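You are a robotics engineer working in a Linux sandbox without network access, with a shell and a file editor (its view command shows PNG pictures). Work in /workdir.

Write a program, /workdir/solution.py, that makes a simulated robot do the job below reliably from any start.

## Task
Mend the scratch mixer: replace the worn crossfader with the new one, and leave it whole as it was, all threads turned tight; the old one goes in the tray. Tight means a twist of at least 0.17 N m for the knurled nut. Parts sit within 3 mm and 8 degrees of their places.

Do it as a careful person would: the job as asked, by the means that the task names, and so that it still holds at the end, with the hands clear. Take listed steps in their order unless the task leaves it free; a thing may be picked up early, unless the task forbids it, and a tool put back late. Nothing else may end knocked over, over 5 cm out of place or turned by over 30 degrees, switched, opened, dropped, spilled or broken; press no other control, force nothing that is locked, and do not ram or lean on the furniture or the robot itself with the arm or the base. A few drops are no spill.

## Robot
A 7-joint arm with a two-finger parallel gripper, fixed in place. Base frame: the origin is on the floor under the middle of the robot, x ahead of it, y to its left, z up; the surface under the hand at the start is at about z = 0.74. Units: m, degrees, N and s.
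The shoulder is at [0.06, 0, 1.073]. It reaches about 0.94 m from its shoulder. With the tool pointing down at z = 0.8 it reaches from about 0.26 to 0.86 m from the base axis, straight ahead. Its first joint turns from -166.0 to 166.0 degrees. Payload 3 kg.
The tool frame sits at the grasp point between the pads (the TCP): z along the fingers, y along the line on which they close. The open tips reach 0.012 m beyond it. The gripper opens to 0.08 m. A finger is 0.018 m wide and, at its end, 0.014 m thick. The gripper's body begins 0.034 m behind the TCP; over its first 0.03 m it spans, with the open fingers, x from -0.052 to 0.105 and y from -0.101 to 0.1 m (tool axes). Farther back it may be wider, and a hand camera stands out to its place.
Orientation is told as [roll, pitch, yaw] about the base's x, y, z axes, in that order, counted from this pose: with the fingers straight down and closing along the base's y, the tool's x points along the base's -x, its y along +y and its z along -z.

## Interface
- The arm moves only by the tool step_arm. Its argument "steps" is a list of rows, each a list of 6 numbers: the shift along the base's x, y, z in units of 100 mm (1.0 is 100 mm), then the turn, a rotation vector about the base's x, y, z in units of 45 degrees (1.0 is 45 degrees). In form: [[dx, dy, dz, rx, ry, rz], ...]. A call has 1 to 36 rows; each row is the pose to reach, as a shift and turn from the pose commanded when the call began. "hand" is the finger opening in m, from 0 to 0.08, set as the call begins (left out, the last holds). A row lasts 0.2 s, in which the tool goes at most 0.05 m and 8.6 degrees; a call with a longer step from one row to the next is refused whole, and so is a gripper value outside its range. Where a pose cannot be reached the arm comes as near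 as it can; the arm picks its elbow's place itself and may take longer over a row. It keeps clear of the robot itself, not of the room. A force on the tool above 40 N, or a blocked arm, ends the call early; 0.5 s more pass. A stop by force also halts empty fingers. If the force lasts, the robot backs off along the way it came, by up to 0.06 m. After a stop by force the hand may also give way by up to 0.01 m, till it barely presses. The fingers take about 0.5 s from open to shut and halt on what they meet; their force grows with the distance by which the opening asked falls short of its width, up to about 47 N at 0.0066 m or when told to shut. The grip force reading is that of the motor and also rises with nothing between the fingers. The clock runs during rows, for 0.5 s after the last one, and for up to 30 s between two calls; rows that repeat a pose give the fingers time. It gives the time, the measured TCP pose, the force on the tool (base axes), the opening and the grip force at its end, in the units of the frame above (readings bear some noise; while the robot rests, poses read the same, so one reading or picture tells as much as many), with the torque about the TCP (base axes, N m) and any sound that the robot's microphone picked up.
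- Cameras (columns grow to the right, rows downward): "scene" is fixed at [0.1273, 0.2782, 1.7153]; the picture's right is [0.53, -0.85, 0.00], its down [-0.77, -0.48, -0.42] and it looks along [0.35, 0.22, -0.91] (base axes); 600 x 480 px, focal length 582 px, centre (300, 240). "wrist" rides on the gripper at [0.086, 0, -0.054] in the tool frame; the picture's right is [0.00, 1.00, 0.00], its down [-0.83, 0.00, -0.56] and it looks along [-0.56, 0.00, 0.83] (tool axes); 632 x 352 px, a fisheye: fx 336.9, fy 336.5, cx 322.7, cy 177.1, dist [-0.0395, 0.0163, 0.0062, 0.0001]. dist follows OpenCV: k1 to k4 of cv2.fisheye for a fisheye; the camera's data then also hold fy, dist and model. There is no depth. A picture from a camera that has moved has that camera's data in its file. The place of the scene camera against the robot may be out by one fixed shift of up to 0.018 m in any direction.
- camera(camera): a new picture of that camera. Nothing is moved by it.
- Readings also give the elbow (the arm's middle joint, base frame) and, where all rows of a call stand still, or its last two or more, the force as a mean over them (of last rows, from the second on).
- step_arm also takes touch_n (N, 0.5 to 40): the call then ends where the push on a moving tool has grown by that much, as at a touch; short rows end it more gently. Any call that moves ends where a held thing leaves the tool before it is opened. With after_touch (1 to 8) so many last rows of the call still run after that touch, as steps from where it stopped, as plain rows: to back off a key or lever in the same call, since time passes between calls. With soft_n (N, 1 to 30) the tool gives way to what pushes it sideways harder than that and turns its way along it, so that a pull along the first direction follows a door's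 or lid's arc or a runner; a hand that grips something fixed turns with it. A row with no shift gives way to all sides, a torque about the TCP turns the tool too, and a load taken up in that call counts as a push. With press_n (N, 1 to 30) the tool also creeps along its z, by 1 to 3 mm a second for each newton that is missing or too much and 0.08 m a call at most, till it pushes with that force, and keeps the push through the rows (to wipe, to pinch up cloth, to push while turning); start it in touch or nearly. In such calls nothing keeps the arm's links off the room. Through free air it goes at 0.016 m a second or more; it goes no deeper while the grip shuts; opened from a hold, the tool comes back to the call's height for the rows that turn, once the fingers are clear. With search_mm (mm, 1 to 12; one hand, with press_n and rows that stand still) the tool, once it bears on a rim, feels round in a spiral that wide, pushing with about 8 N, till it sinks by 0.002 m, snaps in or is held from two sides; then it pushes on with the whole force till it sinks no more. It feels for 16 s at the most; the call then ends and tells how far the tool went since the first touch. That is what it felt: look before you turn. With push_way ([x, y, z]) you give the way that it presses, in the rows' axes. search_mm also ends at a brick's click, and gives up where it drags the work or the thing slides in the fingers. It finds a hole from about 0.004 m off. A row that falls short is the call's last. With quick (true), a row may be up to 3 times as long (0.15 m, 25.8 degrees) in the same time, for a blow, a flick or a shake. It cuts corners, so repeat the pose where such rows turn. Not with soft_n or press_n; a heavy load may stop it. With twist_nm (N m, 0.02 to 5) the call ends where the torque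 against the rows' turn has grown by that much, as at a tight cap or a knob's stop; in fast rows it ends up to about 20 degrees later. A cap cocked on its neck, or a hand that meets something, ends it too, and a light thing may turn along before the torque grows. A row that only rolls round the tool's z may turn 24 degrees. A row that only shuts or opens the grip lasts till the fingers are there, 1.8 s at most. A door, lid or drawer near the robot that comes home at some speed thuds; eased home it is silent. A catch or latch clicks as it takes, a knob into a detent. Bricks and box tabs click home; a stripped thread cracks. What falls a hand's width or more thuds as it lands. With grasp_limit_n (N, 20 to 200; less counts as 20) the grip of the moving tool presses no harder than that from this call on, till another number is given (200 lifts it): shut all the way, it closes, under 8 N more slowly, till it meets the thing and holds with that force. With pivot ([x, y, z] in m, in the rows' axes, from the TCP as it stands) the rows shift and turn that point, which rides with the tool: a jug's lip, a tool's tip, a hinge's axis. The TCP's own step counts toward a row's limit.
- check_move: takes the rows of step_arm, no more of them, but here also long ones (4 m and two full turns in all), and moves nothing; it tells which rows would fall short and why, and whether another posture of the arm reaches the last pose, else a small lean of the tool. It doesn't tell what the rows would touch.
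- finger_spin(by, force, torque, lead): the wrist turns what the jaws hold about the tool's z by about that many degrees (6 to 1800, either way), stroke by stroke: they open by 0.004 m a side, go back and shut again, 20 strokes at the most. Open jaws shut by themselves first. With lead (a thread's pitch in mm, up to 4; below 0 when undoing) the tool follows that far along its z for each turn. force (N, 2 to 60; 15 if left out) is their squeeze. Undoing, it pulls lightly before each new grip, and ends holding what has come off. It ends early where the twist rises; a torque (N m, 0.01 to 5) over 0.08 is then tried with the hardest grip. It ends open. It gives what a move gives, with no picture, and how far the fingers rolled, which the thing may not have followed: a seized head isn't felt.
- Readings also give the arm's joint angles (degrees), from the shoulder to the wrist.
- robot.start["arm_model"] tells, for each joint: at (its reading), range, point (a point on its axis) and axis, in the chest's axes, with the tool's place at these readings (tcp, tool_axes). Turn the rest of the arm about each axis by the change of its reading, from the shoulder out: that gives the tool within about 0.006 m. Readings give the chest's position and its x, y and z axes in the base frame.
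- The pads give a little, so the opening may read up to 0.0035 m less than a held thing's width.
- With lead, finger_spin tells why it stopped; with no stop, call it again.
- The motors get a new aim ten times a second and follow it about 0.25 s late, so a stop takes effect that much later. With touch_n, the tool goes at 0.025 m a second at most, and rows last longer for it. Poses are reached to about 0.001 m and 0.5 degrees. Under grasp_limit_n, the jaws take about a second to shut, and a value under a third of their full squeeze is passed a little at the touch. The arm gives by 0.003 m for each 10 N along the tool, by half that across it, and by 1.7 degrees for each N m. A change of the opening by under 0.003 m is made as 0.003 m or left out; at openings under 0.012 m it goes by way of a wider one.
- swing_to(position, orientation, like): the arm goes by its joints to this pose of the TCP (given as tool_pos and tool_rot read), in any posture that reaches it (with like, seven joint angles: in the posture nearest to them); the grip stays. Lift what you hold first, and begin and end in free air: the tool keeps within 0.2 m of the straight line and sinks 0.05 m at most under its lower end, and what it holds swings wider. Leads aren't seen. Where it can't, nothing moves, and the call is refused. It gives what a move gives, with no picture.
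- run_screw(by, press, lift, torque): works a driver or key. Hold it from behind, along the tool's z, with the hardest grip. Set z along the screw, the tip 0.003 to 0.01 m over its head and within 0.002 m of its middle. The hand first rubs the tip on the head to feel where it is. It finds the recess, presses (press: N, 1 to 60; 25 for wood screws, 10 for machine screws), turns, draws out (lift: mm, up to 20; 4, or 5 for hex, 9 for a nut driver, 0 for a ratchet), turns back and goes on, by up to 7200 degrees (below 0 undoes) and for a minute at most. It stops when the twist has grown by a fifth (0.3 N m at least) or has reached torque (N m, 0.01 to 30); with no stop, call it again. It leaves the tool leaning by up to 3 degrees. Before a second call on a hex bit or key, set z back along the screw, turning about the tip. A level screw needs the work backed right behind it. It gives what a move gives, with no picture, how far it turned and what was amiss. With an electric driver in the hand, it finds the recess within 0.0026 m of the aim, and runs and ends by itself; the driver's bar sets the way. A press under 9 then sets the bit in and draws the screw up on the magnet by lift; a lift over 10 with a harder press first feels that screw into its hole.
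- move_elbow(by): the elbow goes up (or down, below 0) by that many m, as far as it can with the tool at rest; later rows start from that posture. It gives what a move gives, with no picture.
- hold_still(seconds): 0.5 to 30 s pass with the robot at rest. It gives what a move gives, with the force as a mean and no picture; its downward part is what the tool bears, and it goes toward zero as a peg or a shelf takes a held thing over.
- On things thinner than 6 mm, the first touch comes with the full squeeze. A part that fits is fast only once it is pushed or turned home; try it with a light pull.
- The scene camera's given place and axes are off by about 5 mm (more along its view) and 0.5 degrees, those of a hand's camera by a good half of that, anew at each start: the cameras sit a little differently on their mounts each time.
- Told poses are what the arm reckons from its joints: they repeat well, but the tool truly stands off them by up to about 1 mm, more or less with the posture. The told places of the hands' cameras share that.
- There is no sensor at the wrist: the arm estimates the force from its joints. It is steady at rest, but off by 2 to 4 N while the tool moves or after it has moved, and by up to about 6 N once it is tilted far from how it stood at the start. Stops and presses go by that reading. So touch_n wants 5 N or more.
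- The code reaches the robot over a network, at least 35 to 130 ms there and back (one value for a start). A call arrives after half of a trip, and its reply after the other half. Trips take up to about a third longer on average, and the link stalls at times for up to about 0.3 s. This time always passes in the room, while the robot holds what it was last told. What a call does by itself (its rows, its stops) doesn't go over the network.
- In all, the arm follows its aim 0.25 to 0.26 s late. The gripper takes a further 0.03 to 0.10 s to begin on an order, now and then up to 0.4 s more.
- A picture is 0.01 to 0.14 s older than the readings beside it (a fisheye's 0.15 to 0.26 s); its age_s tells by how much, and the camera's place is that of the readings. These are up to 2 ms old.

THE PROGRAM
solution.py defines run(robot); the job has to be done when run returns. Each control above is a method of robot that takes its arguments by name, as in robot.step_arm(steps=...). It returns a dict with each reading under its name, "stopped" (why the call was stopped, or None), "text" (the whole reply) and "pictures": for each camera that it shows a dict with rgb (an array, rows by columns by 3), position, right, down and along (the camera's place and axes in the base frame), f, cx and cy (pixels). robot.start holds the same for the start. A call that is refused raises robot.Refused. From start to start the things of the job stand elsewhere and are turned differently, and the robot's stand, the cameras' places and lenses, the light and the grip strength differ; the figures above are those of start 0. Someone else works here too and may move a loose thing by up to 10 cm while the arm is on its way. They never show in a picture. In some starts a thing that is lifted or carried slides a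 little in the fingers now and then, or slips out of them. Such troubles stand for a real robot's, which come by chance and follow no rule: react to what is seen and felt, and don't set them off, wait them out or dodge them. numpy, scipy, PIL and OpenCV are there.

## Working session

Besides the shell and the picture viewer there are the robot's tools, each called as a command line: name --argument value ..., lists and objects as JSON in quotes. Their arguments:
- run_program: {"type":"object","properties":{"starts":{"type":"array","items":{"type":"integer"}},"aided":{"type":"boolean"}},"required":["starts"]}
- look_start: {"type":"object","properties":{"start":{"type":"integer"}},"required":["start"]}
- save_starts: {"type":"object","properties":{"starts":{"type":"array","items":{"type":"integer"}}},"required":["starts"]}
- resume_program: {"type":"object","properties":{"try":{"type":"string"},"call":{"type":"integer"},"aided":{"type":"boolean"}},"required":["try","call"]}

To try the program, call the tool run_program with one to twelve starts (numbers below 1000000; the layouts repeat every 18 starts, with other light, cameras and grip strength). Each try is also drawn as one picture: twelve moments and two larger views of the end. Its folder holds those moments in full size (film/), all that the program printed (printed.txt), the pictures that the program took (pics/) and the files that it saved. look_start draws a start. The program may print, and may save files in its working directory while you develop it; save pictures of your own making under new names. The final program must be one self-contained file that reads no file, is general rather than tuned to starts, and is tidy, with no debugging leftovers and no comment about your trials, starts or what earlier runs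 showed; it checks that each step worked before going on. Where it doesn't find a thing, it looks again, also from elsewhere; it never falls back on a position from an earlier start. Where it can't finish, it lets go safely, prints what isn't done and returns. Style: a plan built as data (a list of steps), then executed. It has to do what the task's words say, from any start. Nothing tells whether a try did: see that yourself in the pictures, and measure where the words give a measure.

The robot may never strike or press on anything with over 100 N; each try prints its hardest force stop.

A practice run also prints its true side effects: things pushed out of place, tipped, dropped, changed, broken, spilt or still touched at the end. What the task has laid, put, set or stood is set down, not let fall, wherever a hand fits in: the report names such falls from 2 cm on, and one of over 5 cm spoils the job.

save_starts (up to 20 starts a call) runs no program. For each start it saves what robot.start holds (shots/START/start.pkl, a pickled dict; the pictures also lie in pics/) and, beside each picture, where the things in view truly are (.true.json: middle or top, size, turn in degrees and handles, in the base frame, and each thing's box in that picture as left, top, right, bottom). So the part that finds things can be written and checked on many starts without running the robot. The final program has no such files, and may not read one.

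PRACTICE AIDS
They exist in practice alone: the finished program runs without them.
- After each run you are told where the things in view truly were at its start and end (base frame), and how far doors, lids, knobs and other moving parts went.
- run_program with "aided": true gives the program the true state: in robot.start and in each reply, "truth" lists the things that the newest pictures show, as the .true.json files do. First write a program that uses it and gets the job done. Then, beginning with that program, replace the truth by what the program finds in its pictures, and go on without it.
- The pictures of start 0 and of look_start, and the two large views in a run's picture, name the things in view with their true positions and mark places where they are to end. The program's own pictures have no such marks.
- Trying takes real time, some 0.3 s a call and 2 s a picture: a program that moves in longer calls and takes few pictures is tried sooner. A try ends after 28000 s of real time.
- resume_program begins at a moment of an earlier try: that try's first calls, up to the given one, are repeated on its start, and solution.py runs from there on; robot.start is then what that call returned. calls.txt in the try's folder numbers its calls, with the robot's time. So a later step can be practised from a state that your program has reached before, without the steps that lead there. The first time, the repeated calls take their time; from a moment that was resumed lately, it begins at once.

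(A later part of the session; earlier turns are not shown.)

run_program --starts '[1037,148,149,150,151,152,153,154]'

```text
start 1037: the program ran to its end; ended at 724 s after 375 calls; force stops 1, the hardest at 40 N; side effects: none; picture: runs/072_start1037/film.png
truly, at the start (base frame, m): scratch mixer middle [0.594, 0.395, 0.781], turned -97.0 degrees; fader cover middle [0.519, 0.405, 0.804], turned -97.0 degrees; fader cap middle [0.519, 0.405, 0.824], turned -97.0 degrees; new crossfader middle [0.724, 0.216, 0.751], turned 178.0 degrees; knurled nut middle [0.526, 0.456, 0.82], turned -97.0 degrees; knurled nut middle [0.512, 0.355, 0.82], turned -97.0 degrees; worn crossfader middle [0.519, 0.405, 0.805], turned -97.0 degrees; scrap tray top [0.618, 0.605, 0.744], turned -99.0 degrees; scratch mixer channel two fader middle [0.618, 0.352, 0.801], slid to 0.036 (shut 0.0, open 0.045); scratch mixer channel two gain knob middle [0.667, 0.321, 0.803], turned to 0.0 degrees (shut -140.0, open 140.0); spare part holder middle [0.635, 0.21, 0.747], turned -90.0 degrees; scratch mixer channel one fader middle [0.629, 0.431, 0.801], slid to 0.036 (shut 0.0, open 0.045); speaker driver middle [0.585, -0.01, 0.748], turned -90.0 degrees; scratch mixer channel one gain knob middle [0.684, 0.448, 0.803], turned to 0.0 degrees (shut -140.0, open 140.0)
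truly, at the end (base frame, m): scratch mixer middle [0.593, 0.394, 0.781], turned -98.0 degrees; fader cover middle [0.518, 0.404, 0.804], turned -98.0 degrees; fader cap middle [0.518, 0.404, 0.824], turned -98.0 degrees; new crossfader middle [0.518, 0.405, 0.805], turned -98.0 degrees; knurled nut middle [0.525, 0.455, 0.82], turned -172.0 degrees; knurled nut middle [0.511, 0.354, 0.82], turned -144.0 degrees; worn crossfader middle [0.616, 0.603, 0.759], turned -45.0 degrees; scrap tray top [0.618, 0.606, 0.744], turned -99.0 degrees; scratch mixer channel two fader middle [0.617, 0.351, 0.801], slid to 0.036 (shut 0.0, open 0.045)
truly, parts that move: scratch mixer channel two fader slides from 0 (shut) to 45 (open) mm: 36 at the start, 36 to 36 on the way, 36 at the end; scratch mixer channel two gain knob turns from -140 (shut) to 140 (open) degrees: 0 at the start, 0 to 0 on the way, -0 at the end; scratch mixer channel one fader slides from 0 (shut) to 45 (open) mm: 36 at the start, 36 to 36 on the way, 36 at the end; scratch mixer channel one gain knob turns from -140 (shut) to 140 (open) degrees: 0 at the start, 0 to 0 on the way, -0 at the end
untwist 20 [74.3, -11.3, -78.7, 117.7, -12.2, 65.0, -131.8]
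Done: the new fader is in, the mixer is whole and the worn fader is in the tray.
t=724 calls=375 cpu=46

start 148: the program ran to its end; ended at 262 s after 177 calls; force stops 0; side effects: none; picture: runs/072_start148/film.png
truly, at the start (base frame, m): scratch mixer middle [0.534, 0.285, 0.781], turned -87.0 degrees; fader cover middle [0.458, 0.281, 0.804], turned -87.0 degrees; fader cap middle [0.458, 0.281, 0.824], turned -87.0 degrees; new crossfader middle [0.489, 0.091, 0.751], turned 64.0 degrees; knurled nut middle [0.455, 0.332, 0.82], turned -87.0 degrees; knurled nut middle [0.461, 0.23, 0.82], turned -87.0 degrees; worn crossfader middle [0.458, 0.281, 0.805], turned -87.0 degrees; scrap tray top [0.641, 0.503, 0.744], turned -62.0 degrees
truly, at the end (base frame, m): scratch mixer middle [0.534, 0.285, 0.781], turned -87.0 degrees; fader cover middle [0.458, 0.281, 0.804], turned -87.0 degrees; fader cap middle [0.458, 0.281, 0.824], turned -87.0 degrees; new crossfader middle [0.511, 0.02, 0.755], turned 150.0 degrees; knurled nut middle [0.455, 0.332, 0.82], turned -87.0 degrees; knurled nut middle [0.461, 0.23, 0.82], turned -87.0 degrees; worn crossfader middle [0.458, 0.281, 0.805], turned -87.0 degrees; scrap tray top [0.641, 0.503, 0.744], turned -62.0 degrees; spare part holder middle [0.585, 0.11, 0.747], turned -90.0 degrees; speaker driver middle [0.535, -0.11, 0.748], turned -90.0 degrees; grille cap middle [0.63, -0.11, 0.75], turned -90.0 degrees; scratch mixer channel two gain knob middle [0.619, 0.226, 0.803], turned to 0.0 degrees (shut -140.0, open 140.0); scratch mixer channel two fader middle [0.565, 0.247, 0.801], slid to 0.036 (shut 0.0, open 0.045); felt ring middle [0.535, -0.19, 0.749], turned -90.0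 degrees; ear pad middle [0.725, -0.115, 0.749], turned -90.0 degrees; ear cup middle [0.655, -0.241, 0.753], turned -90.0 degrees
truly, parts that move: scratch mixer channel one fader slides from 0 (shut) to 45 (open) mm: 36 at the start, 36 to 36 on the way, 36 at the end; scratch mixer channel two fader slides from 0 (shut) to 45 (open) mm: 36 at the start, 36 to 36 on the way, 36 at the end; scratch mixer channel one gain knob turns from -140 (shut) to 140 (open) degrees: 0 at the start, 0 to 0 on the way, 0 at the end; scratch mixer channel two gain knob turns from -140 (shut) to 140 (open) degrees: 0 at the start, 0 to 0 on the way, 0 at the end
rest2 grip5 form2 ok gap 13.3 then rest 2
rest2 grip1 form3 ok gap 13.3 then rest 2
rest2 grip5 form6 ok gap 13.3 then rest 2
tip ok gap 73.8 then rest 1
rest1 grip3 form4 ok gap 24.1 then rest 1
rest1 grip5 form6 ok gap 73.6 then rest 1
rest1 grip5 form6 ok gap 73.3 then rest 1
Done: the new fader is in, the mixer is whole and the worn fader is in the tray.
t=262 calls=177 cpu=44

start 149: the program ran to its end; ended at 246 s after 168 calls; force stops 0; side effects: none; picture: runs/072_start149/film.png
truly, at the start (base frame, m): scratch mixer middle [0.583, 0.288, 0.781], turned -89.0 degrees; fader cover middle [0.507, 0.286, 0.804], turned -89.0 degrees; fader cap middle [0.507, 0.286, 0.824], turned -89.0 degrees; new crossfader middle [0.486, 0.094, 0.751], turned 109.0 degrees; knurled nut middle [0.506, 0.337, 0.82], turned -89.0 degrees; knurled nut middle [0.508, 0.235, 0.82], turned -89.0 degrees; worn crossfader middle [0.507, 0.286, 0.805], turned -89.0 degrees; scrap tray top [0.59, 0.522, 0.744], turned -90.0 degrees; speaker driver middle [0.535, -0.11, 0.748], turned -90.0 degrees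; spare part holder middle [0.585, 0.11, 0.747], turned -90.0 degrees; grille cap middle [0.63, -0.11, 0.75], turned -90.0 degrees; felt ring middle [0.535, -0.19, 0.749], turned -90.0 degrees; scratch mixer channel two fader middle [0.613, 0.249, 0.801], slid to 0.036 (shut 0.0, open 0.045); scratch mixer channel two gain knob middle [0.666, 0.226, 0.803], turned to 0.0 degrees (shut -140.0, open 140.0)
truly, at the end (base frame, m): scratch mixer middle [0.583, 0.288, 0.781], turned -89.0 degrees; fader cover middle [0.507, 0.286, 0.804], turned -89.0 degrees; fader cap middle [0.507, 0.286, 0.824], turned -89.0 degrees; new crossfader middle [0.501, 0.066, 0.755], turned 60.0 degrees; knurled nut middle [0.506, 0.337, 0.82], turned -89.0 degrees; knurled nut middle [0.508, 0.235, 0.82], turned -89.0 degrees; worn crossfader middle [0.507, 0.286, 0.805], turned -89.0 degrees; scrap tray top [0.59, 0.522, 0.744], turned -90.0 degrees; spare part holder middle [0.585, 0.11, 0.747], turned -90.0 degrees; speaker driver middle [0.535, -0.11, 0.748], turned -90.0 degrees; scratch mixer channel two fader middle [0.613, 0.249, 0.801], slid to 0.036 (shut 0.0, open 0.045); grille cap middle [0.63, -0.11, 0.75], turned -90.0 degrees; scratch mixer channel two gain knob middle [0.666, 0.226, 0.803], turned to 0.0 degrees (shut -140.0, open 140.0); felt ring middle [0.535, -0.19, 0.749], turned -90.0 degrees; scratch mixer channel one fader middle [0.611, 0.329, 0.801], slid to 0.036 (shut 0.0, open 0.045); ear pad middle [0.725, -0.115, 0.749], turned -90.0 degrees
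truly, parts that move: scratch mixer channel two fader slides from 0 (shut) to 45 (open) mm: 36 at the start, 36 to 36 on the way, 36 at the end; scratch mixer channel two gain knob turns from -140 (shut) to 140 (open) degrees: 0 at the start, 0 to 0 on the way, 0 at the end; scratch mixer channel one fader slides from 0 (shut) to 45 (open) mm: 36 at the start, 36 to 36 on the way, 36 at the end; scratch mixer channel one gain knob turns from -140 (shut) to 140 (open) degrees: 0 at the start, 0 to 0 on the way, 0 at the end
rest2 grip6 form2 FAIL the fingers missed the new fader
rest2 grip4 form2 ok gap 13.1 then rest 2
rest2 grip7 form6 ok gap 73.4 then rest 2
tip ok gap 73.8 then rest 1
rest1 grip0 form5 ok gap 24.1 then rest 1
rest1 grip3 form2 ok gap 23.6 then rest 1
rest1 grip4 form2 ok gap 73.6 then rest 1
Done: the new fader is in, the mixer is whole and the worn fader is in the tray.
t=246 calls=168 cpu=48

start 150: the program ran to its end; ended at 257 s after 167 calls; force stops 0; side effects: none; picture: runs/072_start150/film.png
truly, at the start (base frame, m): scratch mixer middle [0.514, 0.431, 0.781], turned -87.0 degrees; fader cover middle [0.438, 0.427, 0.804], turned -87.0 degrees; fader cap middle [0.438, 0.427, 0.824], turned -87.0 degrees; new crossfader middle [0.623, 0.198, 0.751], turned 41.0 degrees; knurled nut middle [0.435, 0.478, 0.82], turned -87.0 degrees; knurled nut middle [0.44, 0.376, 0.82], turned -87.0 degrees; worn crossfader middle [0.438, 0.427, 0.805], turned -87.0 degrees; scrap tray top [0.535, 0.631, 0.744], turned -82.0 degrees
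truly, at the end (base frame, m): scratch mixer middle [0.514, 0.431, 0.781], turned -87.0 degrees; fader cover middle [0.438, 0.427, 0.804], turned -87.0 degrees; fader cap middle [0.438, 0.427, 0.824], turned -87.0 degrees; new crossfader middle [0.594, 0.132, 0.751], turned -165.0 degrees; knurled nut middle [0.435, 0.478, 0.82], turned -87.0 degrees; knurled nut middle [0.44, 0.376, 0.82], turned -87.0 degrees; worn crossfader middle [0.438, 0.427, 0.805], turned -87.0 degrees; scrap tray top [0.535, 0.631, 0.744], turned -82.0 degrees; grille cap middle [0.58, 0.04, 0.75], turned -90.0 degrees; speaker driver middle [0.485, 0.04, 0.748], turned -90.0 degrees; ear pad middle [0.675, 0.035, 0.749], turned -90.0 degrees; spare part holder middle [0.535, 0.26, 0.747], turned -90.0 degrees; felt ring middle [0.485, -0.04, 0.749], turned -90.0 degrees; ear cup middle [0.605, -0.091, 0.753], turned -90.0 degrees; scratch mixer channel two gain knob middle [0.599, 0.371, 0.803], turned to 0.0 degrees (shut -140.0, open 140.0); scratch mixer channel two fader middle [0.545, 0.393, 0.801], slid to 0.036 (shut 0.0, open 0.045)
truly, parts that move: scratch mixer channel two fader slides from 0 (shut) to 45 (open) mm: 36 at the start, 36 to 36 on the way, 36 at the end; scratch mixer channel one fader slides from 0 (shut) to 45 (open) mm: 36 at the start, 36 to 36 on the way, 36 at the end; scratch mixer channel two gain knob turns from -140 (shut) to 140 (open) degrees: 0 at the start, 0 to 0 on the way, 0 at the end; scratch mixer channel one gain knob turns from -140 (shut) to 140 (open) degrees: 0 at the start, 0 to 0 on the way, 0 at the end
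rest2 grip4 form6 ok gap 13.3 then rest 2
rest2 grip5 form0 ok gap 13.3 then rest 2
rest2 grip0 form2 ok gap 13.3 then rest 2
tip ok gap 73.6 then rest 1
rest1 grip1 form2 ok gap 23.1 then rest 1
rest1 grip1 form5 FAIL the new fader slipped out of the fingers
rest2 grip5 form2 ok gap 13.3 then rest 2
Done: the new fader is in, the mixer is whole and the worn fader is in the tray.
t=257 calls=167 cpu=46

start 151: the program ran to its end; ended at 236 s after 171 calls; force stops 0; side effects: none; picture: runs/072_start151/film.png
truly, at the start (base frame, m): scratch mixer middle [0.657, 0.383, 0.781], turned -85.0 degrees; fader cover middle [0.581, 0.376, 0.804], turned -85.0 degrees; fader cap middle [0.581, 0.376, 0.824], turned -85.0 degrees; new crossfader middle [0.674, 0.088, 0.751], turned -74.0 degrees; knurled nut middle [0.576, 0.427, 0.82], turned -85.0 degrees; knurled nut middle [0.586, 0.325, 0.82], turned -85.0 degrees; worn crossfader middle [0.581, 0.376, 0.805], turned -85.0 degrees; scrap tray top [0.628, 0.59, 0.744], turned -83.0 degrees
truly, at the end (base frame, m): scratch mixer middle [0.657, 0.383, 0.781], turned -85.0 degrees; fader cover middle [0.581, 0.376, 0.804], turned -85.0 degrees; fader cap middle [0.581, 0.376, 0.824], turned -85.0 degrees; new crossfader middle [0.486, 0.124, 0.751], turned 15.0 degrees; knurled nut middle [0.576, 0.427, 0.82], turned -85.0 degrees; knurled nut middle [0.586, 0.325, 0.82], turned -85.0 degrees; worn crossfader middle [0.581, 0.376, 0.805], turned -85.0 degrees; scrap tray top [0.628, 0.59, 0.744], turned -83.0 degrees; spare part holder middle [0.585, 0.21, 0.747], turned -90.0 degrees; speaker driver middle [0.535, -0.01, 0.748], turned -90.0 degrees; grille cap middle [0.63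, -0.01, 0.75], turned -90.0 degrees; felt ring middle [0.535, -0.09, 0.749], turned -90.0 degrees; scratch mixer channel two fader middle [0.69, 0.346, 0.801], slid to 0.036 (shut 0.0, open 0.045); scratch mixer channel two gain knob middle [0.745, 0.327, 0.803], turned to 0.0 degrees (shut -140.0, open 140.0); ear cup middle [0.655, -0.141, 0.753], turned -90.0 degrees; scratch mixer channel one fader middle [0.682, 0.426, 0.801], slid to 0.036 (shut 0.0, open 0.045)
truly, parts that move: scratch mixer channel two fader slides from 0 (shut) to 45 (open) mm: 36 at the start, 36 to 36 on the way, 36 at the end; scratch mixer channel one fader slides from 0 (shut) to 45 (open) mm: 36 at the start, 36 to 36 on the way, 36 at the end; scratch mixer channel two gain knob turns from -140 (shut) to 140 (open) degrees: 0 at the start, 0 to 0 on the way, 0 at the end; scratch mixer channel one gain knob turns from -140 (shut) to 140 (open) degrees: 0 at the start, 0 to 0 on the way, 0 at the end
rest2 grip6 form0 ok gap 73.6 then rest 2
rest2 grip2 form0 ok gap 13.2 then rest 2
rest2 grip7 form4 ok gap 73.6 then rest 2
tip FAIL the new fader slipped out of the fingers
rest2 grip6 form5 ok gap 73.6 then rest 2
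rest2 grip3 form6 ok gap 13.2 then rest 2
rest2 grip5 form3 ok gap 13.2 then rest 2
Done: the new fader is in, the mixer is whole and the worn fader is in the tray.
t=236 calls=171 cpu=44

start 152: the program ran to its end; ended at 254 s after 171 calls; force stops 0; side effects: none; picture: runs/072_start152/film.png
truly, at the start (base frame, m): scratch mixer middle [0.672, 0.458, 0.781], turned -95.0 degrees; fader cover middle [0.596, 0.464, 0.804], turned -95.0 degrees; fader cap middle [0.596, 0.464, 0.824], turned -95.0 degrees; new crossfader middle [0.578, 0.275, 0.751], turned 170.0 degrees; knurled nut middle [0.6, 0.515, 0.82], turned -95.0 degrees; knurled nut middle [0.592, 0.413, 0.82], turned -95.0 degrees; worn crossfader middle [0.596, 0.464, 0.805], turned -95.0 degrees; scrap tray top [0.555, 0.661, 0.744], turned -90.0 degrees; speaker driver middle [0.635, 0.04, 0.748], turned -90.0 degrees; felt ring middle [0.635, -0.04, 0.749], turned -90.0 degrees; spare part holder middle [0.685, 0.26, 0.747], turned -90.0 degrees; grille cap middle [0.73, 0.04, 0.75], turned -90.0 degrees; scratch mixer channel two fader middle [0.698, 0.416, 0.801], slid to 0.036 (shut 0.0, open 0.045); ear cup middle [0.755, -0.091, 0.753], turned -90.0 degrees; scratch mixer channel two gain knob middle [0.749, 0.388, 0.803], turned to 0.0 degrees (shut -140.0, open 140.0)
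truly, at the end (base frame, m): scratch mixer middle [0.672, 0.458, 0.781], turned -95.0 degrees; fader cover middle [0.596, 0.464, 0.804], turned -95.0 degrees; fader cap middle [0.596, 0.464, 0.824], turned -95.0 degrees; new crossfader middle [0.586, 0.174, 0.751], turned -165.0 degrees; knurled nut middle [0.6, 0.515, 0.82], turned -95.0 degrees; knurled nut middle [0.592, 0.413, 0.82], turned -95.0 degrees; worn crossfader middle [0.596, 0.464, 0.805], turned -95.0 degrees; scrap tray top [0.555, 0.661, 0.744], turned -90.0 degrees; spare part holder middle [0.685, 0.26, 0.747], turned -90.0 degrees; speaker driver middle [0.635, 0.04, 0.748], turned -90.0 degrees; felt ring middle [0.635, -0.04, 0.749], turned -90.0 degrees; scratch mixer channel two fader middle [0.698, 0.416, 0.801], slid to 0.036 (shut 0.0, open 0.045); scratch mixer channel two gain knob middle [0.749, 0.388, 0.803], turned to 0.0 degrees (shut -140.0, open 140.0); ear pad middle [0.825, 0.035, 0.749], turned -90.0 degrees; ear cup middle [0.755, -0.091, 0.753], turned -90.0 degrees; scratch mixer channel one fader middle [0.704, 0.496, 0.801], slid to 0.036 (shut 0.0, open 0.045)
truly, parts that move: scratch mixer channel two fader slides from 0 (shut) to 45 (open) mm: 36 at the start, 36 to 36 on the way, 36 at the end; scratch mixer channel two gain knob turns from -140 (shut) to 140 (open) degrees: 0 at the start, 0 to 0 on the way, 0 at the end; scratch mixer channel one fader slides from 0 (shut) to 45 (open) mm: 36 at the start, 36 to 36 on the way, 36 at the end; scratch mixer channel one gain knob turns from -140 (shut) to 140 (open) degrees: 0 at the start, 0 to 0 on the way, 0 at the end
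rest2 grip5 form4 ok gap 13.3 then rest 2
rest2 grip5 form2 ok gap 13.3 then rest 2
rest2 grip5 form0 ok gap 13.3 then rest 2
tip ok gap 73.7 then rest 1
rest1 grip5 form5 ok gap 73.5 then rest 1
rest1 grip4 form4 FAIL the new fader slipped out of the fingers
rest2 grip4 form3 ok gap 13.1 then rest 2
Done: the new fader is in, the mixer is whole and the worn fader is in the tray.
t=253 calls=171 cpu=40

start 153: the program ran to its end; ended at 251 s after 171 calls; force stops 0; side effects: none; picture: runs/072_start153/film.png
truly, at the start (base frame, m): scratch mixer middle [0.623, 0.301, 0.781], turned -110.0 degrees; fader cover middle [0.551, 0.327, 0.804], turned -110.0 degrees; fader cap middle [0.551, 0.327, 0.824], turned -110.0 degrees; new crossfader middle [0.737, 0.008, 0.751], turned -70.0 degrees; knurled nut middle [0.569, 0.375, 0.82], turned -110.0 degrees; knurled nut middle [0.534, 0.279, 0.82], turned -110.0 degrees; worn crossfader middle [0.551, 0.327, 0.805], turned -110.0 degrees; scrap tray top [0.663, 0.53, 0.744], turned -97.0 degrees
truly, at the end (base frame, m): scratch mixer middle [0.623, 0.301, 0.781], turned -110.0 degrees; fader cover middle [0.551, 0.327, 0.804], turned -110.0 degrees; fader cap middle [0.551, 0.327, 0.824], turned -110.0 degrees; new crossfader middle [0.553, -0.046, 0.751], turned 180.0 degrees; knurled nut middle [0.569, 0.375, 0.82], turned -110.0 degrees; knurled nut middle [0.534, 0.279, 0.82], turned -110.0 degrees; worn crossfader middle [0.551, 0.327, 0.805], turned -110.0 degrees; scrap tray top [0.663, 0.53, 0.744], turned -97.0 degrees; speaker driver middle [0.585, -0.11, 0.748], turned -90.0 degrees; grille cap middle [0.68, -0.11, 0.75], turned -90.0 degrees; felt ring middle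 [0.585, -0.19, 0.749], turned -90.0 degrees; spare part holder middle [0.635, 0.11, 0.747], turned -90.0 degrees; ear pad middle [0.775, -0.115, 0.749], turned -90.0 degrees; ear cup middle [0.705, -0.241, 0.753], turned -90.0 degrees; scratch mixer channel two gain knob middle [0.678, 0.213, 0.803], turned to 0.0 degrees (shut -140.0, open 140.0); scratch mixer channel two fader middle [0.637, 0.253, 0.801], slid to 0.036 (shut 0.0, open 0.045)
truly, parts that move: scratch mixer channel two fader slides from 0 (shut) to 45 (open) mm: 36 at the start, 36 to 36 on the way, 36 at the end; scratch mixer channel one fader slides from 0 (shut) to 45 (open) mm: 36 at the start, 36 to 36 on the way, 36 at the end; scratch mixer channel two gain knob turns from -140 (shut) to 140 (open) degrees: 0 at the start, 0 to 0 on the way, 0 at the end; scratch mixer channel one gain knob turns from -140 (shut) to 140 (open) degrees: 0 at the start, 0 to 0 on the way, 0 at the end
rest2 grip6 form3 ok gap 73.6 then rest 2
rest2 grip4 form3 ok gap 13.3 then rest 2
rest2 grip3 form6 ok gap 13.3 then rest 2
tip ok gap 73.7 then rest 1
rest1 grip1 form2 FAIL the new fader slipped out of the fingers
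rest2 grip1 form3 ok gap 13.3 then rest 2
rest2 grip4 form2 ok gap 13.1 then rest 2
Done: the new fader is in, the mixer is whole and the worn fader is in the tray.
t=251 calls=171 cpu=42

start 154: the program ran to its end; ended at 252 s after 175 calls; force stops 0; side effects: none; picture: runs/072_start154/film.png
truly, at the start (base frame, m): scratch mixer middle [0.73, -0.12, 0.781], turned -134.0 degrees; fader cover middle [0.674, -0.068, 0.804], turned -134.0 degrees; fader cap middle [0.674, -0.068, 0.824], turned -134.0 degrees; new crossfader middle [0.636, -0.324, 0.751], turned 162.0 degrees; knurled nut middle [0.71, -0.031, 0.82], turned -134.0 degrees; knurled nut middle [0.639, -0.105, 0.82], turned -134.0 degrees; worn crossfader middle [0.674, -0.068, 0.805], turned -134.0 degrees; scrap tray top [0.82, 0.049, 0.744], turned -128.0 degrees
truly, at the end (base frame, m): scratch mixer middle [0.73, -0.12, 0.781], turned -134.0 degrees; fader cover middle [0.674, -0.068, 0.804], turned -134.0 degrees; fader cap middle [0.674, -0.068, 0.824], turned -134.0 degrees; new crossfader middle [0.448, -0.19, 0.755], turned 60.0 degrees; knurled nut middle [0.71, -0.031, 0.82], turned -134.0 degrees; knurled nut middle [0.639, -0.105, 0.82], turned -134.0 degrees; worn crossfader middle [0.674, -0.068, 0.805], turned -134.0 degrees; scrap tray top [0.82, 0.049, 0.744], turned -128.0 degrees; spare part holder middle [0.562, -0.194, 0.747], turned -135.0 degrees; speaker driver middle [0.371, -0.315, 0.748], turned -135.0 degrees; grille cap middle [0.439, -0.382, 0.75], turned -135.0 degrees; felt ring middle [0.315, -0.371, 0.749], turned -135.0 degrees; ear pad middle [0.502, -0.452, 0.749], turned -135.0 degrees; scratch mixer channel two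 fader middle [0.723, -0.17, 0.801], slid to 0.036 (shut 0.0, open 0.045); ear cup middle [0.364, -0.492, 0.753], turned -135.0 degrees; scratch mixer channel two gain knob middle [0.745, -0.223, 0.803], turned to 0.0 degrees (shut -140.0, open 140.0)
truly, parts that move: scratch mixer channel two fader slides from 0 (shut) to 45 (open) mm: 36 at the start, 36 to 36 on the way, 36 at the end; scratch mixer channel one fader slides from 0 (shut) to 45 (open) mm: 36 at the start, 36 to 36 on the way, 36 at the end; scratch mixer channel two gain knob turns from -140 (shut) to 140 (open) degrees: 0 at the start, 0 to 0 on the way, 0 at the end; scratch mixer channel one gain knob turns from -140 (shut) to 140 (open) degrees: 0 at the start, 0 to 0 on the way, 0 at the end
rest2 grip4 form4 ok gap 13.3 then rest 2
rest2 grip1 form6 ok gap 13.3 then rest 2
rest2 grip6 form2 ok gap 73.7 then rest 2
tip ok gap 73.7 then rest 1
rest1 grip3 form2 ok gap 23.8 then rest 1
rest1 grip3 form2 ok gap 24.2 then rest 1
rest1 grip0 form5 ok gap 24.2 then rest 1
Done: the new fader is in, the mixer is whole and the worn fader is in the tray.
t=252 calls=175 cpu=46
```

```bash
cd /workdir && grep -n -i "force on the tool\|stopped\|SETBACK" runs/072_start1037/log.txt | grep -v TOUCH | cut -c1-330; echo; awk '/stand the new fader/,/undo the left/' runs/072_start1037/log.txt | cut -c1-230 | head -70
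```

```text
283:[215  397.7]    x5 {'press_n': 26, 'search_mm': 3} [519.0, 405.7, 808.9] [-0.4, 0.0, 83.0] F [0.2, 0.6, 0.5] gap 21.0 J 53 34 -11 112 11 33 -48 the tool went since the first touch: [-0.0002, 0.0004, -0.0083] / heard: snap / stopped in row 5: the force on the tool passed its limit at 40 N (the readings are from after the stop
344:[258  464.6]    x5 {'press_n': 6, 'search_mm': 3} [525.9, 455.9, 832.4] [0.1, 0.0, 82.9] F [1.9, 0.6, 0.6] gap 23.7 J 53 36 -9 103 8 40 -44 the tool went since the first touch: [-0.0009, 0.0014, -0.004] / stopped in row 5: it sank and bears again, or is held from two sides; the commanded pose is now the measured one
381:[293  562.5]    x16 {'twist_nm': 0.3} [525.6, 455.6, 828.6] [0.0, 0.3, 66.4] F [0.0, 0.2, -0.9] gap 23.7 J 53 37 -9 103 8 40 -27 stopped in row 9: the torque grew by the amount asked; the commanded pose is now the measured one
411:[314  594.4]    x5 {'press_n': 6, 'search_mm': 3} [511.9, 354.2, 833.2] [0.4, 0.3, 82.0] F [-0.2, 0.5, -0.1] gap 23.7 J 46 26 -8 121 6 33 -48 the tool went since the first touch: [-0.0012, 0.0, -0.0041] / stopped in row 5: it sank and bears again, or is held from two sides; the commanded pose is now the measured one
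448:[349  690.3]    x16 {'twist_nm': 0.3} [511.4, 354.8, 828.4] [0.1, 0.2, 65.0] F [0.3, -0.2, -0.8] gap 23.7 J 46 26 -8 121 7 32 -31 stopped in row 7: the torque grew by the amount asked; the commanded pose is now the measured one

[ 85  170.2] ===== stand the new fader up
[ 86  170.2] chose cost 0.10 (best 0.10) (667.3 197.8 865.0 yaw -118.5 tilt 180.0) wind 0
[ 87  172.2]    x6 {'hand': 0.08} [666.4, 198.4, 864.7] [-0.1, -0.3, 61.5] F [2.1, -0.3, 1.0] gap 80.1 J 39 33 -23 107 18 43 -55 
[ 88  172.2]    view 21 wrist
[ 88  172.2] sightings new fader [('0.72', '(724.7 204.7 751.0 yaw 178.1 tilt 90.0)')]
[ 88  172.2] shows new fader True 0.72 ['0.72', '0.62', '0.62'] (724.7 204.7 751.0 yaw 178.1 tilt 90.0) 
[ 88  172.2] none of cost 23.99
[ 89  172.2] chose cost 7.02 (best 7.02) (725.0 211.7 766.0 yaw 178.1 tilt 180.0) wind -63
[ 90  176.7]    x9 {'hand': 0.04} [725.6, 211.4, 820.8] [0.0, 0.2, -2.1] F [0.4, -0.7, -0.5] gap 39.9 J 42 49 -30 88 30 49 2 
[ 91  176.7]    view 22 wrist
[ 91  176.7] shows new fader True 0.77 [] (723.6 205.3 751.0 yaw 177.6 tilt 90.0) 
[ 92  177.9]    x2 {'hand': 0.04} [724.4, 212.0, 821.2] [0.0, 0.2, -2.0] F [0.7, -0.1, -0.5] gap 39.9 J 42 49 -30 89 30 49 2 
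[ 93  182.2]    x19 {'touch_n': 7} [723.4, 212.1, 766.0] [-0.1, 0.0, -2.4] F [0.4, 0.7, -0.8] gap 39.9 J 41 55 -28 87 33 45 2 
[ 94  184.0]    x1 {'hand': 0} [723.3, 212.1, 766.1] [-0.1, -0.1, -2.4] F [0.4, 0.7, -0.8] gap 13.2 J 41 55 -28 87 33 45 2 
[ 95  184.0]    view 23 wrist
[ 95  184.0] in hand new fader True [0.86, 0.85, 0.72] off [-1.9 -0.3  1.5] [-0.3  0.9  0.3] 
[ 96  185.6]    x4 {'touch_n': 15} [723.5, 212.5, 774.7] [-0.1, -0.1, -2.4] F [-0.4, 0.9, -1.2] gap 13.2 J 41 54 -29 87 33 46 2 
[ 97  187.2]    x5  [723.5, 212.6, 820.9] [-0.1, -0.1, -2.4] F [0.4, -1.0, -0.7] gap 13.2 J 43 49 -30 89 30 49 3 
[ 98  187.2] chose cost 0.66 (best 0.66) (546.7 92.3 757.0 yaw 105.0 tilt 128.0) wind -130
[ 99  193.3]    x24  [547.9, 96.3, 822.5] [-0.4, -1.3, -165.1] F [0.9, -0.2, 0.0] gap 13.2 J 17 18 -5 136 4 26 -187 
[100  193.3]    view 24 wrist
[100  193.3] in hand new fader True [0.75, 0.75, 0.16] off [-0.7  0.8  2. ] [-0.4  1.8  0.2] 
[101  194.4]    x2  [545.9, 96.7, 792.7] [-0.6, -1.7, -164.7] F [0.4, 0.7, 0.4] gap 13.2 J 15 23 -4 136 5 22 -188 
[102  197.2]    x12 {'touch_n': 7} [546.6, 97.5, 766.8] [-0.6, -1.7, -164.7] F [0.0, 0.1, 0.3] gap 13.2 J 15 27 -3 134 5 19 -188 stopped in row 11: TOUCH
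[103  198.2]    x1 {'hand': 0.04} [546.6, 97.6, 766.8] [-0.2, -2.0, -164.7] F [0.5, 0.5, -0.6] gap 40.2 J 15 27 -3 134 5 20 -187 
[104  199.8]    x5  [546.4, 97.5, 822.0] [-0.2, -2.0, -164.7] F [1.3, 0.5, 0.5] gap 40.2 J 15 18 -4 136 3 26 -186 
[105  199.8]    view 25 wrist
[105  199.8] shows new fader True 0.78 [] (544.9 103.3 751.0 yaw 15.0 tilt 90.2) 
[106  199.8] chose cost 0.01 (best 0.01) (547.5 93.5 865.0 yaw -125.3 tilt 180.0) wind 0
[107  202.8]    x11 {'hand': 0.08} [547.1, 94.7, 865.2] [0.0, -0.2, 54.8] F [0.1, 1.0, -1.5] gap 80.1 J 34 13 -22 138 10 30 -51 
[108  202.8]    view 26 wrist
[108  202.8] sightings new fader [('0.72', '(544.4 102.8 751.0 yaw 15.3 tilt 90.0)')]
[108  202.8] shows new fader True 0.73 ['0.72', '0.63', '0.63'] (544.4 102.8 751.0 yaw 15.3 tilt 90.2) 
[109  202.8] chose cost 0.40 (best 0.40) (547.3 92.2 757.0 yaw 105.4 tilt 127.8) wind -129
[110  208.1]    x14 {'hand': 0.08} [547.9, 92.4, 811.8] [0.4, 52.3, -74.5] F [1.8, -0.7, -1.2] gap 80.1 J 22 33 -27 121 67 75 23 
[111  208.1]    view 27 wrist
[111  208.1] shows new fader True 0.73 [] (544.4 102.5 751.0 yaw 15.1 tilt 90.2) 
[112  209.2]    x2 {'hand': 0.08} [547.8, 92.4, 811.9] [0.4, 52.2, -74.5] F [2.0, -0.6, -1.0] gap 80.1 J 22 33 -27 121 67 75 23 
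[113  213.6]    x19 {'touch_n': 7} [546.6, 91.6, 757.3] [0.4, 52.2, -74.5] F [1.7, -1.0, -1.9] gap 80.1 J 20 41 -25 118 71 74 18 
[114  215.3]    x1 {'hand': 0} [546.7, 91.6, 757.3] [0.4, 52.2, -74.5] F [1.7, -1.0, -1.7] gap 73.8 J 20 41 -25 118 71 74 18 
[115  215.3]    view 28 wrist
[115  215.3] in hand new fader True [0.77, 0.81, 0.77] off [-0.2  0.   0.3] [0. 0. 0.] 
[116  216.8]    x4 {'touch_n': 15} [547.0, 91.8, 765.9] [0.4, 52.2, -74.5] F [0.3, -0.9, -2.7] gap 73.8 J 21 40 -25 118 70 74 19 
[117  218.4]    x5  [546.7, 91.4, 812.0] [0.4, 52.2, -74.5] F [0.8, -0.3, -2.7] gap 73.8 J 22 33 -27 121 66 75 23 
[118  218.4] chose cost 0.05 (best 0.05) (528.6 150.2 766.1 yaw -70.0 tilt 142.0) wind 49
[119  218.4] chose cost 0.01 (best 0.01) (526.4 156.1 865.0 yaw -118.5 tilt 180.0) wind 0
[120  223.2]    x20  [526.3, 155.5, 865.7] [-0.1, -0.1, 61.3] F [1.0, -0.4, -1.2] gap 73.8 J 39 12 -19 139 8 29 -48 
[121  223.2]    view 29 wrist
[121  223.2] in hand new fader True [0.82, 0.85, 0.72] off [-1.1 -0.6  1.6] [-0.2  2.5 -0.2] 
[121  223.2] sightings right nut [('0.63', '(526.2 155.5 740.0 yaw -4.1 tilt 0.0)')]
[121  223.2] shows right nut True 0.63 ['0.63', '0.54', '0.53'] (526.2 155.5 740.0 yaw -74.8 tilt 0.1) 
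[122  223.2] chose cost 0.06 (best 0.06) (527.0 147.2 766.3 yaw -80.2 tilt 139.5) wind 39
[123  227.6]    x11  [526.7, 146.8, 821.3] [0.4, -40.4, 99.5] F [2.1, 0.4, -2.0] gap 73.8 J 12 21 -4 132 63 48 -144 
[124  227.6]    view 30 wrist
[124  227.6] in hand new fader True [0.67, 0.86, 0.86] off [-1.1 -0.6  1.6] [-0.2  2.5 -0.2] 
[125  228.9]    x3  [526.7, 147.3, 790.9] [-0.2, -40.3, 99.9] F [2.0, -0.5, -0.4] gap 73.8 J 11 26 -3 130 65 46 -148 
[126  231.6]    x12 {'touch_n': 7} [526.6, 146.7, 766.4] [-0.1, -40.3, 99.9] F [1.0, 0.0, -0.3] gap 73.8 J 10 30 -2 129 67 45 -151 stopped in row 11: TOUCH
[127  232.6]    x1 {'hand': 0.08} [526.8, 147.9, 766.1] [-0.1, -40.3, 99.9] F [1.1, 0.0, -1.0] gap 80.1 J 11 30 -2 129 67 45 -150 
[128  234.2]    x5  [526.9, 147.2, 820.9] [-0.1, -40.3, 99.9] F [0.6, -0.7, -0.8] gap 80.1 J 11 21 -3 132 63 48 -144 
[129  234.2]    view 31 wrist
[129  234.2] shows new fader True 0.81 [] (526.0 154.6 755.0 yaw -170.9 tilt 0.2) 
[129  234.2] ===== undo the left nut
```

```bash
cd /workdir && for s in 149 150 151 152 153; do echo "== $s"; grep -B9 -m1 "SETBACK" runs/072_start$s/log.txt | cut -c1-250; done
```

```text
== 149
[ 34   54.3] shows new fader True 0.68 ['0.68', '0.59', '0.59'] (476.2 91.0 751.0 yaw 109.3 tilt 90.0) 
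[ 34   54.3] FORM rest2 grip6 form2
[ 35   54.3] chose cost 3.59 (best 3.59) (482.8 93.3 765.0 yaw 19.3 tilt 180.0) wind 143
[ 36   59.4]    x13 {'hand': 0.08} [482.4, 92.7, 820.0] [-0.2, 0.1, -160.8] F [0.2, 0.8, 1.4] gap 80.1 J 33 12 -18 149 13 18 -196 
[ 37   59.4]    view 16 wrist
[ 37   59.4] shows new fader True 0.78 [] (475.1 90.6 751.0 yaw 109.1 tilt 90.0) 
[ 38   60.5]    x2 {'hand': 0.08} [482.4, 92.8, 820.0] [0.3, 0.0, -160.9] F [0.4, 0.0, 0.7] gap 80.1 J 33 12 -19 149 11 18 -195 
[ 39   64.8]    x19 {'touch_n': 7} [481.7, 93.1, 765.1] [-0.1, 0.1, -160.9] F [0.8, -1.3, 1.1] gap 80.1 J 16 22 -2 147 6 10 -191 
[ 40   67.8]    x1 {'hand': 0} [481.8, 93.1, 765.2] [-0.1, 0.1, -160.9] F [0.6, -1.2, 1.1] gap 0.0 J 16 22 -2 147 6 10 -191 
[ 40   67.8] !!!!! SETBACK the fingers missed the new fader
== 150
[138  213.1]    x2 {'hand': 0.034} [436.6, 179.2, 813.7] [0.0, 29.9, 150.1] F [0.0, -1.2, -0.2] gap 34.1 J 36 12 -9 149 -87 22 -39 
[139  217.5]    x19 {'touch_n': 7} [436.0, 179.1, 759.5] [0.0, 29.9, 150.1] F [0.1, -0.5, 0.2] gap 34.1 J 36 22 -9 144 -99 21 -25 
[140  218.8]    x1 {'hand': 0} [435.8, 179.5, 760.6] [-0.2, 30.0, 150.0] F [2.4, -0.3, 2.3] gap 22.9 J 36 22 -9 144 -99 21 -25 
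[141  218.8]    view 42 wrist
[141  218.8] in hand new fader True [0.78, 0.78, 0.86] off [-0.3  0.   1.4] [0. 0. 0.] 
[142  220.4]    x4 {'touch_n': 15} [435.3, 178.6, 768.8] [-0.1, 29.9, 150.1] F [0.6, -1.3, -1.9] gap 22.7 J 36 21 -9 145 -97 21 -27 
[143  222.0]    x5  [435.8, 178.9, 814.7] [-0.1, 29.9, 150.1] F [0.3, -0.8, -1.8] gap 22.7 J 35 11 -9 149 -87 22 -39 
[144  222.0] chose cost 0.24 (best 0.24) (455.6 168.6 759.9 yaw -165.0 tilt 171.0) wind -50
[145  225.7]    x11  [450.0, 192.5, 816.3] [-0.2, 29.9, 104.8] F [-0.1, -1.2, 1.7] gap 7.0 J 37 16 -4 140 -42 41 -34 stopped in row 11: the held thing left the tool; the commanded pose is now the measured one
[145  225.7] !!!!! SETBACK the new fader slipped out of the fingers
== 151
[103  144.7]    view 31 wrist
[103  144.7] shows new fader True 0.72 [] (482.9 151.3 751.0 yaw 29.5 tilt 90.1) 
[104  145.8]    x2 {'hand': 0.08} [488.6, 141.3, 811.9] [-0.3, 52.1, -60.9] F [1.1, -0.8, 0.1] gap 79.9 J 23 29 -20 127 58 72 20 
[105  150.2]    x19 {'touch_n': 7} [488.0, 142.1, 757.0] [-0.3, 52.1, -60.9] F [2.1, -0.5, 0.3] gap 79.9 J 21 37 -18 123 62 70 15 
[106  151.4]    x1 {'hand': 0} [487.9, 141.8, 756.8] [0.4, 52.4, -59.8] F [1.8, -0.8, 0.3] gap 73.6 J 21 37 -18 123 61 70 15 
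[107  151.4]    view 32 wrist
[107  151.4] in hand new fader True [0.64, 0.76, 0.7] off [-2.6  0.6  1.7] [ 0.1 -1.1  0.1] 
[108  152.9]    x4 {'touch_n': 15} [488.1, 142.1, 765.9] [0.4, 52.3, -59.8] F [2.2, -1.3, 0.4] gap 73.6 J 21 36 -18 124 61 71 15 
[109  154.4]    x5  [487.9, 142.2, 812.1] [-0.2, 52.0, -60.5] F [1.2, 0.0, 0.9] gap 56.4 J 22 28 -19 127 57 72 20 stopped in row 5: the held thing left the tool; the commanded pose is now the measured one
[109  154.4] !!!!! SETBACK the new fader slipped out of the fingers
== 152
[143  212.7]    view 41 wrist
[143  212.7] shows new fader True 0.60 [] (605.4 148.7 748.0 yaw -179.9 tilt 46.9) 
[144  213.9]    x2 {'hand': 0.08} [604.9, 162.6, 813.8] [0.5, -29.8, -90.3] F [0.3, -0.1, -1.9] gap 80.0 J 63 42 -42 113 0 45 116 
[145  218.3]    x19 {'touch_n': 7} [605.4, 162.5, 759.3] [0.1, -29.9, -89.9] F [1.6, 0.0, -1.3] gap 80.0 J 69 55 -47 111 17 43 106 
[146  219.4]    x1 {'hand': 0} [605.5, 162.4, 759.3] [0.1, -29.9, -89.9] F [1.8, 0.0, -1.2] gap 73.3 J 69 55 -47 111 17 43 106 
[147  219.4]    view 42 wrist
[147  219.4] in hand new fader True [0.85, 0.83, 0.79] off [ 0.3  0.  -0.1] [0. 0. 0.] 
[148  220.9]    x4 {'touch_n': 15} [605.7, 162.4, 768.6] [0.1, -29.8, -89.9] F [1.2, 0.3, -1.8] gap 73.3 J 69 54 -47 111 17 44 106 
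[149  222.7]    x5  [605.2, 162.9, 814.3] [0.1, -29.8, -89.9] F [0.4, -0.4, -2.6] gap 59.5 J 72 49 -51 113 14 47 106 stopped in row 5: the held thing left the tool; the commanded pose is now the measured one
[149  222.7] !!!!! SETBACK the new fader slipped out of the fingers
== 153
[119  171.4]    view 36 wrist
[119  171.4] shows new fader True 0.81 [] (549.4 30.0 748.0 yaw 135.5 tilt 46.9) 
[120  172.5]    x2 {'hand': 0.034} [539.3, 46.4, 814.2] [-0.4, -0.1, 135.4] F [-1.0, -1.4, 1.4] gap 34.1 J -13 18 16 140 -13 21 -120 
[121  176.8]    x19 {'touch_n': 7} [540.0, 47.9, 758.8] [0.2, 0.0, 135.5] F [-0.6, -1.2, 1.2] gap 34.1 J -8 27 10 137 -19 15 -115 
[122  178.7]    x1 {'hand': 0} [539.3, 46.8, 758.6] [0.2, 0.1, 135.5] F [-0.7, -0.7, 1.0] gap 23.6 J -8 27 10 137 -19 15 -115 
[123  178.7]    view 37 wrist
[123  178.7] in hand new fader True [0.78, 0.78, 0.39] off [-0.2  1.  -0.7] [-3.  -0.5 -0.1] 
[124  180.1]    x4 {'touch_n': 15} [539.3, 47.5, 768.2] [0.1, 0.1, 135.5] F [-0.8, -1.2, -0.1] gap 23.6 J -9 26 11 138 -18 16 -116 
[125  181.5]    x5  [538.8, 47.4, 813.5] [0.1, 0.2, 135.6] F [-0.4, -1.6, 0.6] gap 3.8 J -12 18 16 140 -14 22 -119 stopped in row 5: the held thing left the tool; the commanded pose is now the measured one
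[125  181.5] !!!!! SETBACK the new fader slipped out of the fingers
```

```bash
cd /workdir && grep -A12 -m1 "SETBACK" runs/072_start149/log.txt | grep "shows\|sightings" | cut -c1-200; cat > solution.py <<'EOF'
def run(robot):
    def show(tag, r):
        print(tag, r["tool_pos"], r["tool_rot"], "gap", r["finger_gap"], "force", r["contact_force"], r["stopped"])
    r = robot.step_arm(steps=[[0] * 6], hand=0.04)
    show("open", r)
    r = robot.step_arm(steps=[[0, 0, -0.032, 0, 0, 0], [0, 0, -0.064, 0, 0, 0]], touch_n=7)
    show("down", r)
    r = robot.step_arm(steps=[[0] * 6], hand=0.0, grasp_limit_n=25)
    show("shut", r)
    r = robot.step_arm(steps=[[0, 0, 0.03 * k, 0, 0, 0] for k in (1, 2, 3)], touch_n=15)
    show("lift", r)
    r = robot.step_arm(steps=[[0, 0, 0.15 * k, 0, 0, 0] for k in (1, 2, 3, 3)])
    show("up", r)
    robot.camera(camera="wrist")
EOF
```

```text
[ 45   73.0] sightings new fader []
[ 45   73.0] shows new fader False 0.00 ['-0.10'] (475.1 90.6 751.0 yaw 109.1 tilt 90.0) 
[ 48   74.4] sightings new fader [('0.75', '(434.4 20.7 751.0 yaw 115.0 tilt 90.0)'), ('0.36', '(576.0 254.4 803.0 yaw -8.6 tilt 47.0)')]
```

resume_program --try "070_start1037" --call 101

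```text
start 1037: the program ran to its end; ended at 197 s after 6 calls; force stops 0; side effects: fader new is still touched; picture: runs/073_start1037/film.png
truly, at the start (base frame, m): scratch mixer middle [0.594, 0.395, 0.781], turned -97.0 degrees; fader cover middle [0.519, 0.405, 0.804], turned -97.0 degrees; fader cap middle [0.519, 0.405, 0.824], turned -97.0 degrees; new crossfader middle [0.724, 0.216, 0.751], turned 178.0 degrees; knurled nut middle [0.526, 0.456, 0.82], turned -97.0 degrees; knurled nut middle [0.512, 0.355, 0.82], turned -97.0 degrees; worn crossfader middle [0.519, 0.405, 0.805], turned -97.0 degrees; scrap tray top [0.618, 0.605, 0.744], turned -99.0 degrees; scratch mixer channel two fader middle [0.618, 0.352, 0.801], slid to 0.036 (shut 0.0, open 0.045); scratch mixer channel two gain knob middle [0.667, 0.321, 0.803], turned to 0.0 degrees (shut -140.0, open 140.0); spare part holder middle [0.635, 0.21, 0.747], turned -90.0 degrees; scratch mixer channel one fader middle [0.629, 0.431, 0.801], slid to 0.036 (shut 0.0, open 0.045); speaker driver middle [0.585, -0.01, 0.748], turned -90.0 degrees; scratch mixer channel one gain knob middle [0.684, 0.448, 0.803], turned to 0.0 degrees (shut -140.0, open 140.0)
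truly, at the end (base frame, m): scratch mixer middle [0.594, 0.395, 0.781], turned -97.0 degrees; fader cover middle [0.519, 0.405, 0.804], turned -97.0 degrees; fader cap middle [0.526, 0.217, 0.749], turned -15.0 degrees; new crossfader middle [0.74, 0.271, 0.805], turned 177.0 degrees; knurled nut middle [0.526, 0.456, 0.82], turned -97.0 degrees; knurled nut middle [0.526, 0.157, 0.748], turned -85.0 degrees; worn crossfader middle [0.519, 0.405, 0.805], turned -97.0 degrees; scrap tray top [0.618, 0.605, 0.744], turned -99.0 degrees; scratch mixer channel two gain knob middle [0.667, 0.321, 0.803], turned to 0.0 degrees (shut -140.0, open 140.0); spare part holder middle [0.635, 0.21, 0.747], turned -90.0 degrees; scratch mixer channel two fader middle [0.618, 0.352, 0.801], slid to 0.036 (shut 0.0, open 0.045); leaflet middle [0.913, 0.275, 0.873], turned -94.0 degrees; scratch mixer channel one gain knob middle [0.684, 0.448, 0.803], turned to 0.0 degrees (shut -140.0, open 140.0); scratch mixer channel one fader middle [0.629, 0.431, 0.801], slid to 0.036 (shut 0.0, open 0.045); grille cap middle [0.68, -0.01, 0.75], turned -90.0 degrees; ear pad middle [0.775, -0.015, 0.749], turned -90.0 degrees
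truly, parts that move: scratch mixer channel two fader slides from 0 (shut) to 45 (open) mm: 36 at the start, 36 to 36 on the way, 36 at the end; scratch mixer channel two gain knob turns from -140 (shut) to 140 (open) degrees: 0 at the start, 0 to 0 on the way, 0 at the end; scratch mixer channel one fader slides from 0 (shut) to 45 (open) mm: 36 at the start, 36 to 36 on the way, 36 at the end; scratch mixer channel one gain knob turns from -140 (shut) to 140 (open) degrees: 0 at the start, 0 to 0 on the way, 0 at the end
open [0.7397, 0.2671, 0.7724] [-0.1, -0.1, -2.5] gap 0.0405 force [0.8, -0.5, 0.2] None
down [0.7401, 0.267, 0.7656] [-0.1, -0.1, -2.5] gap 0.0405 force [1.4, -0.3, -0.7] None
shut [0.7396, 0.2675, 0.7656] [-0.1, -0.1, -2.5] gap 0.0132 force [1.8, -0.6, -1.4] None
lift [0.7393, 0.2675, 0.7748] [-0.1, -0.1, -2.5] gap 0.0132 force [1.4, -0.6, -2.1] None
up [0.7395, 0.2678, 0.8196] [0.1, 0.2, -2.5] gap 0.0132 force [-0.2, -0.1, -1.3] None
```

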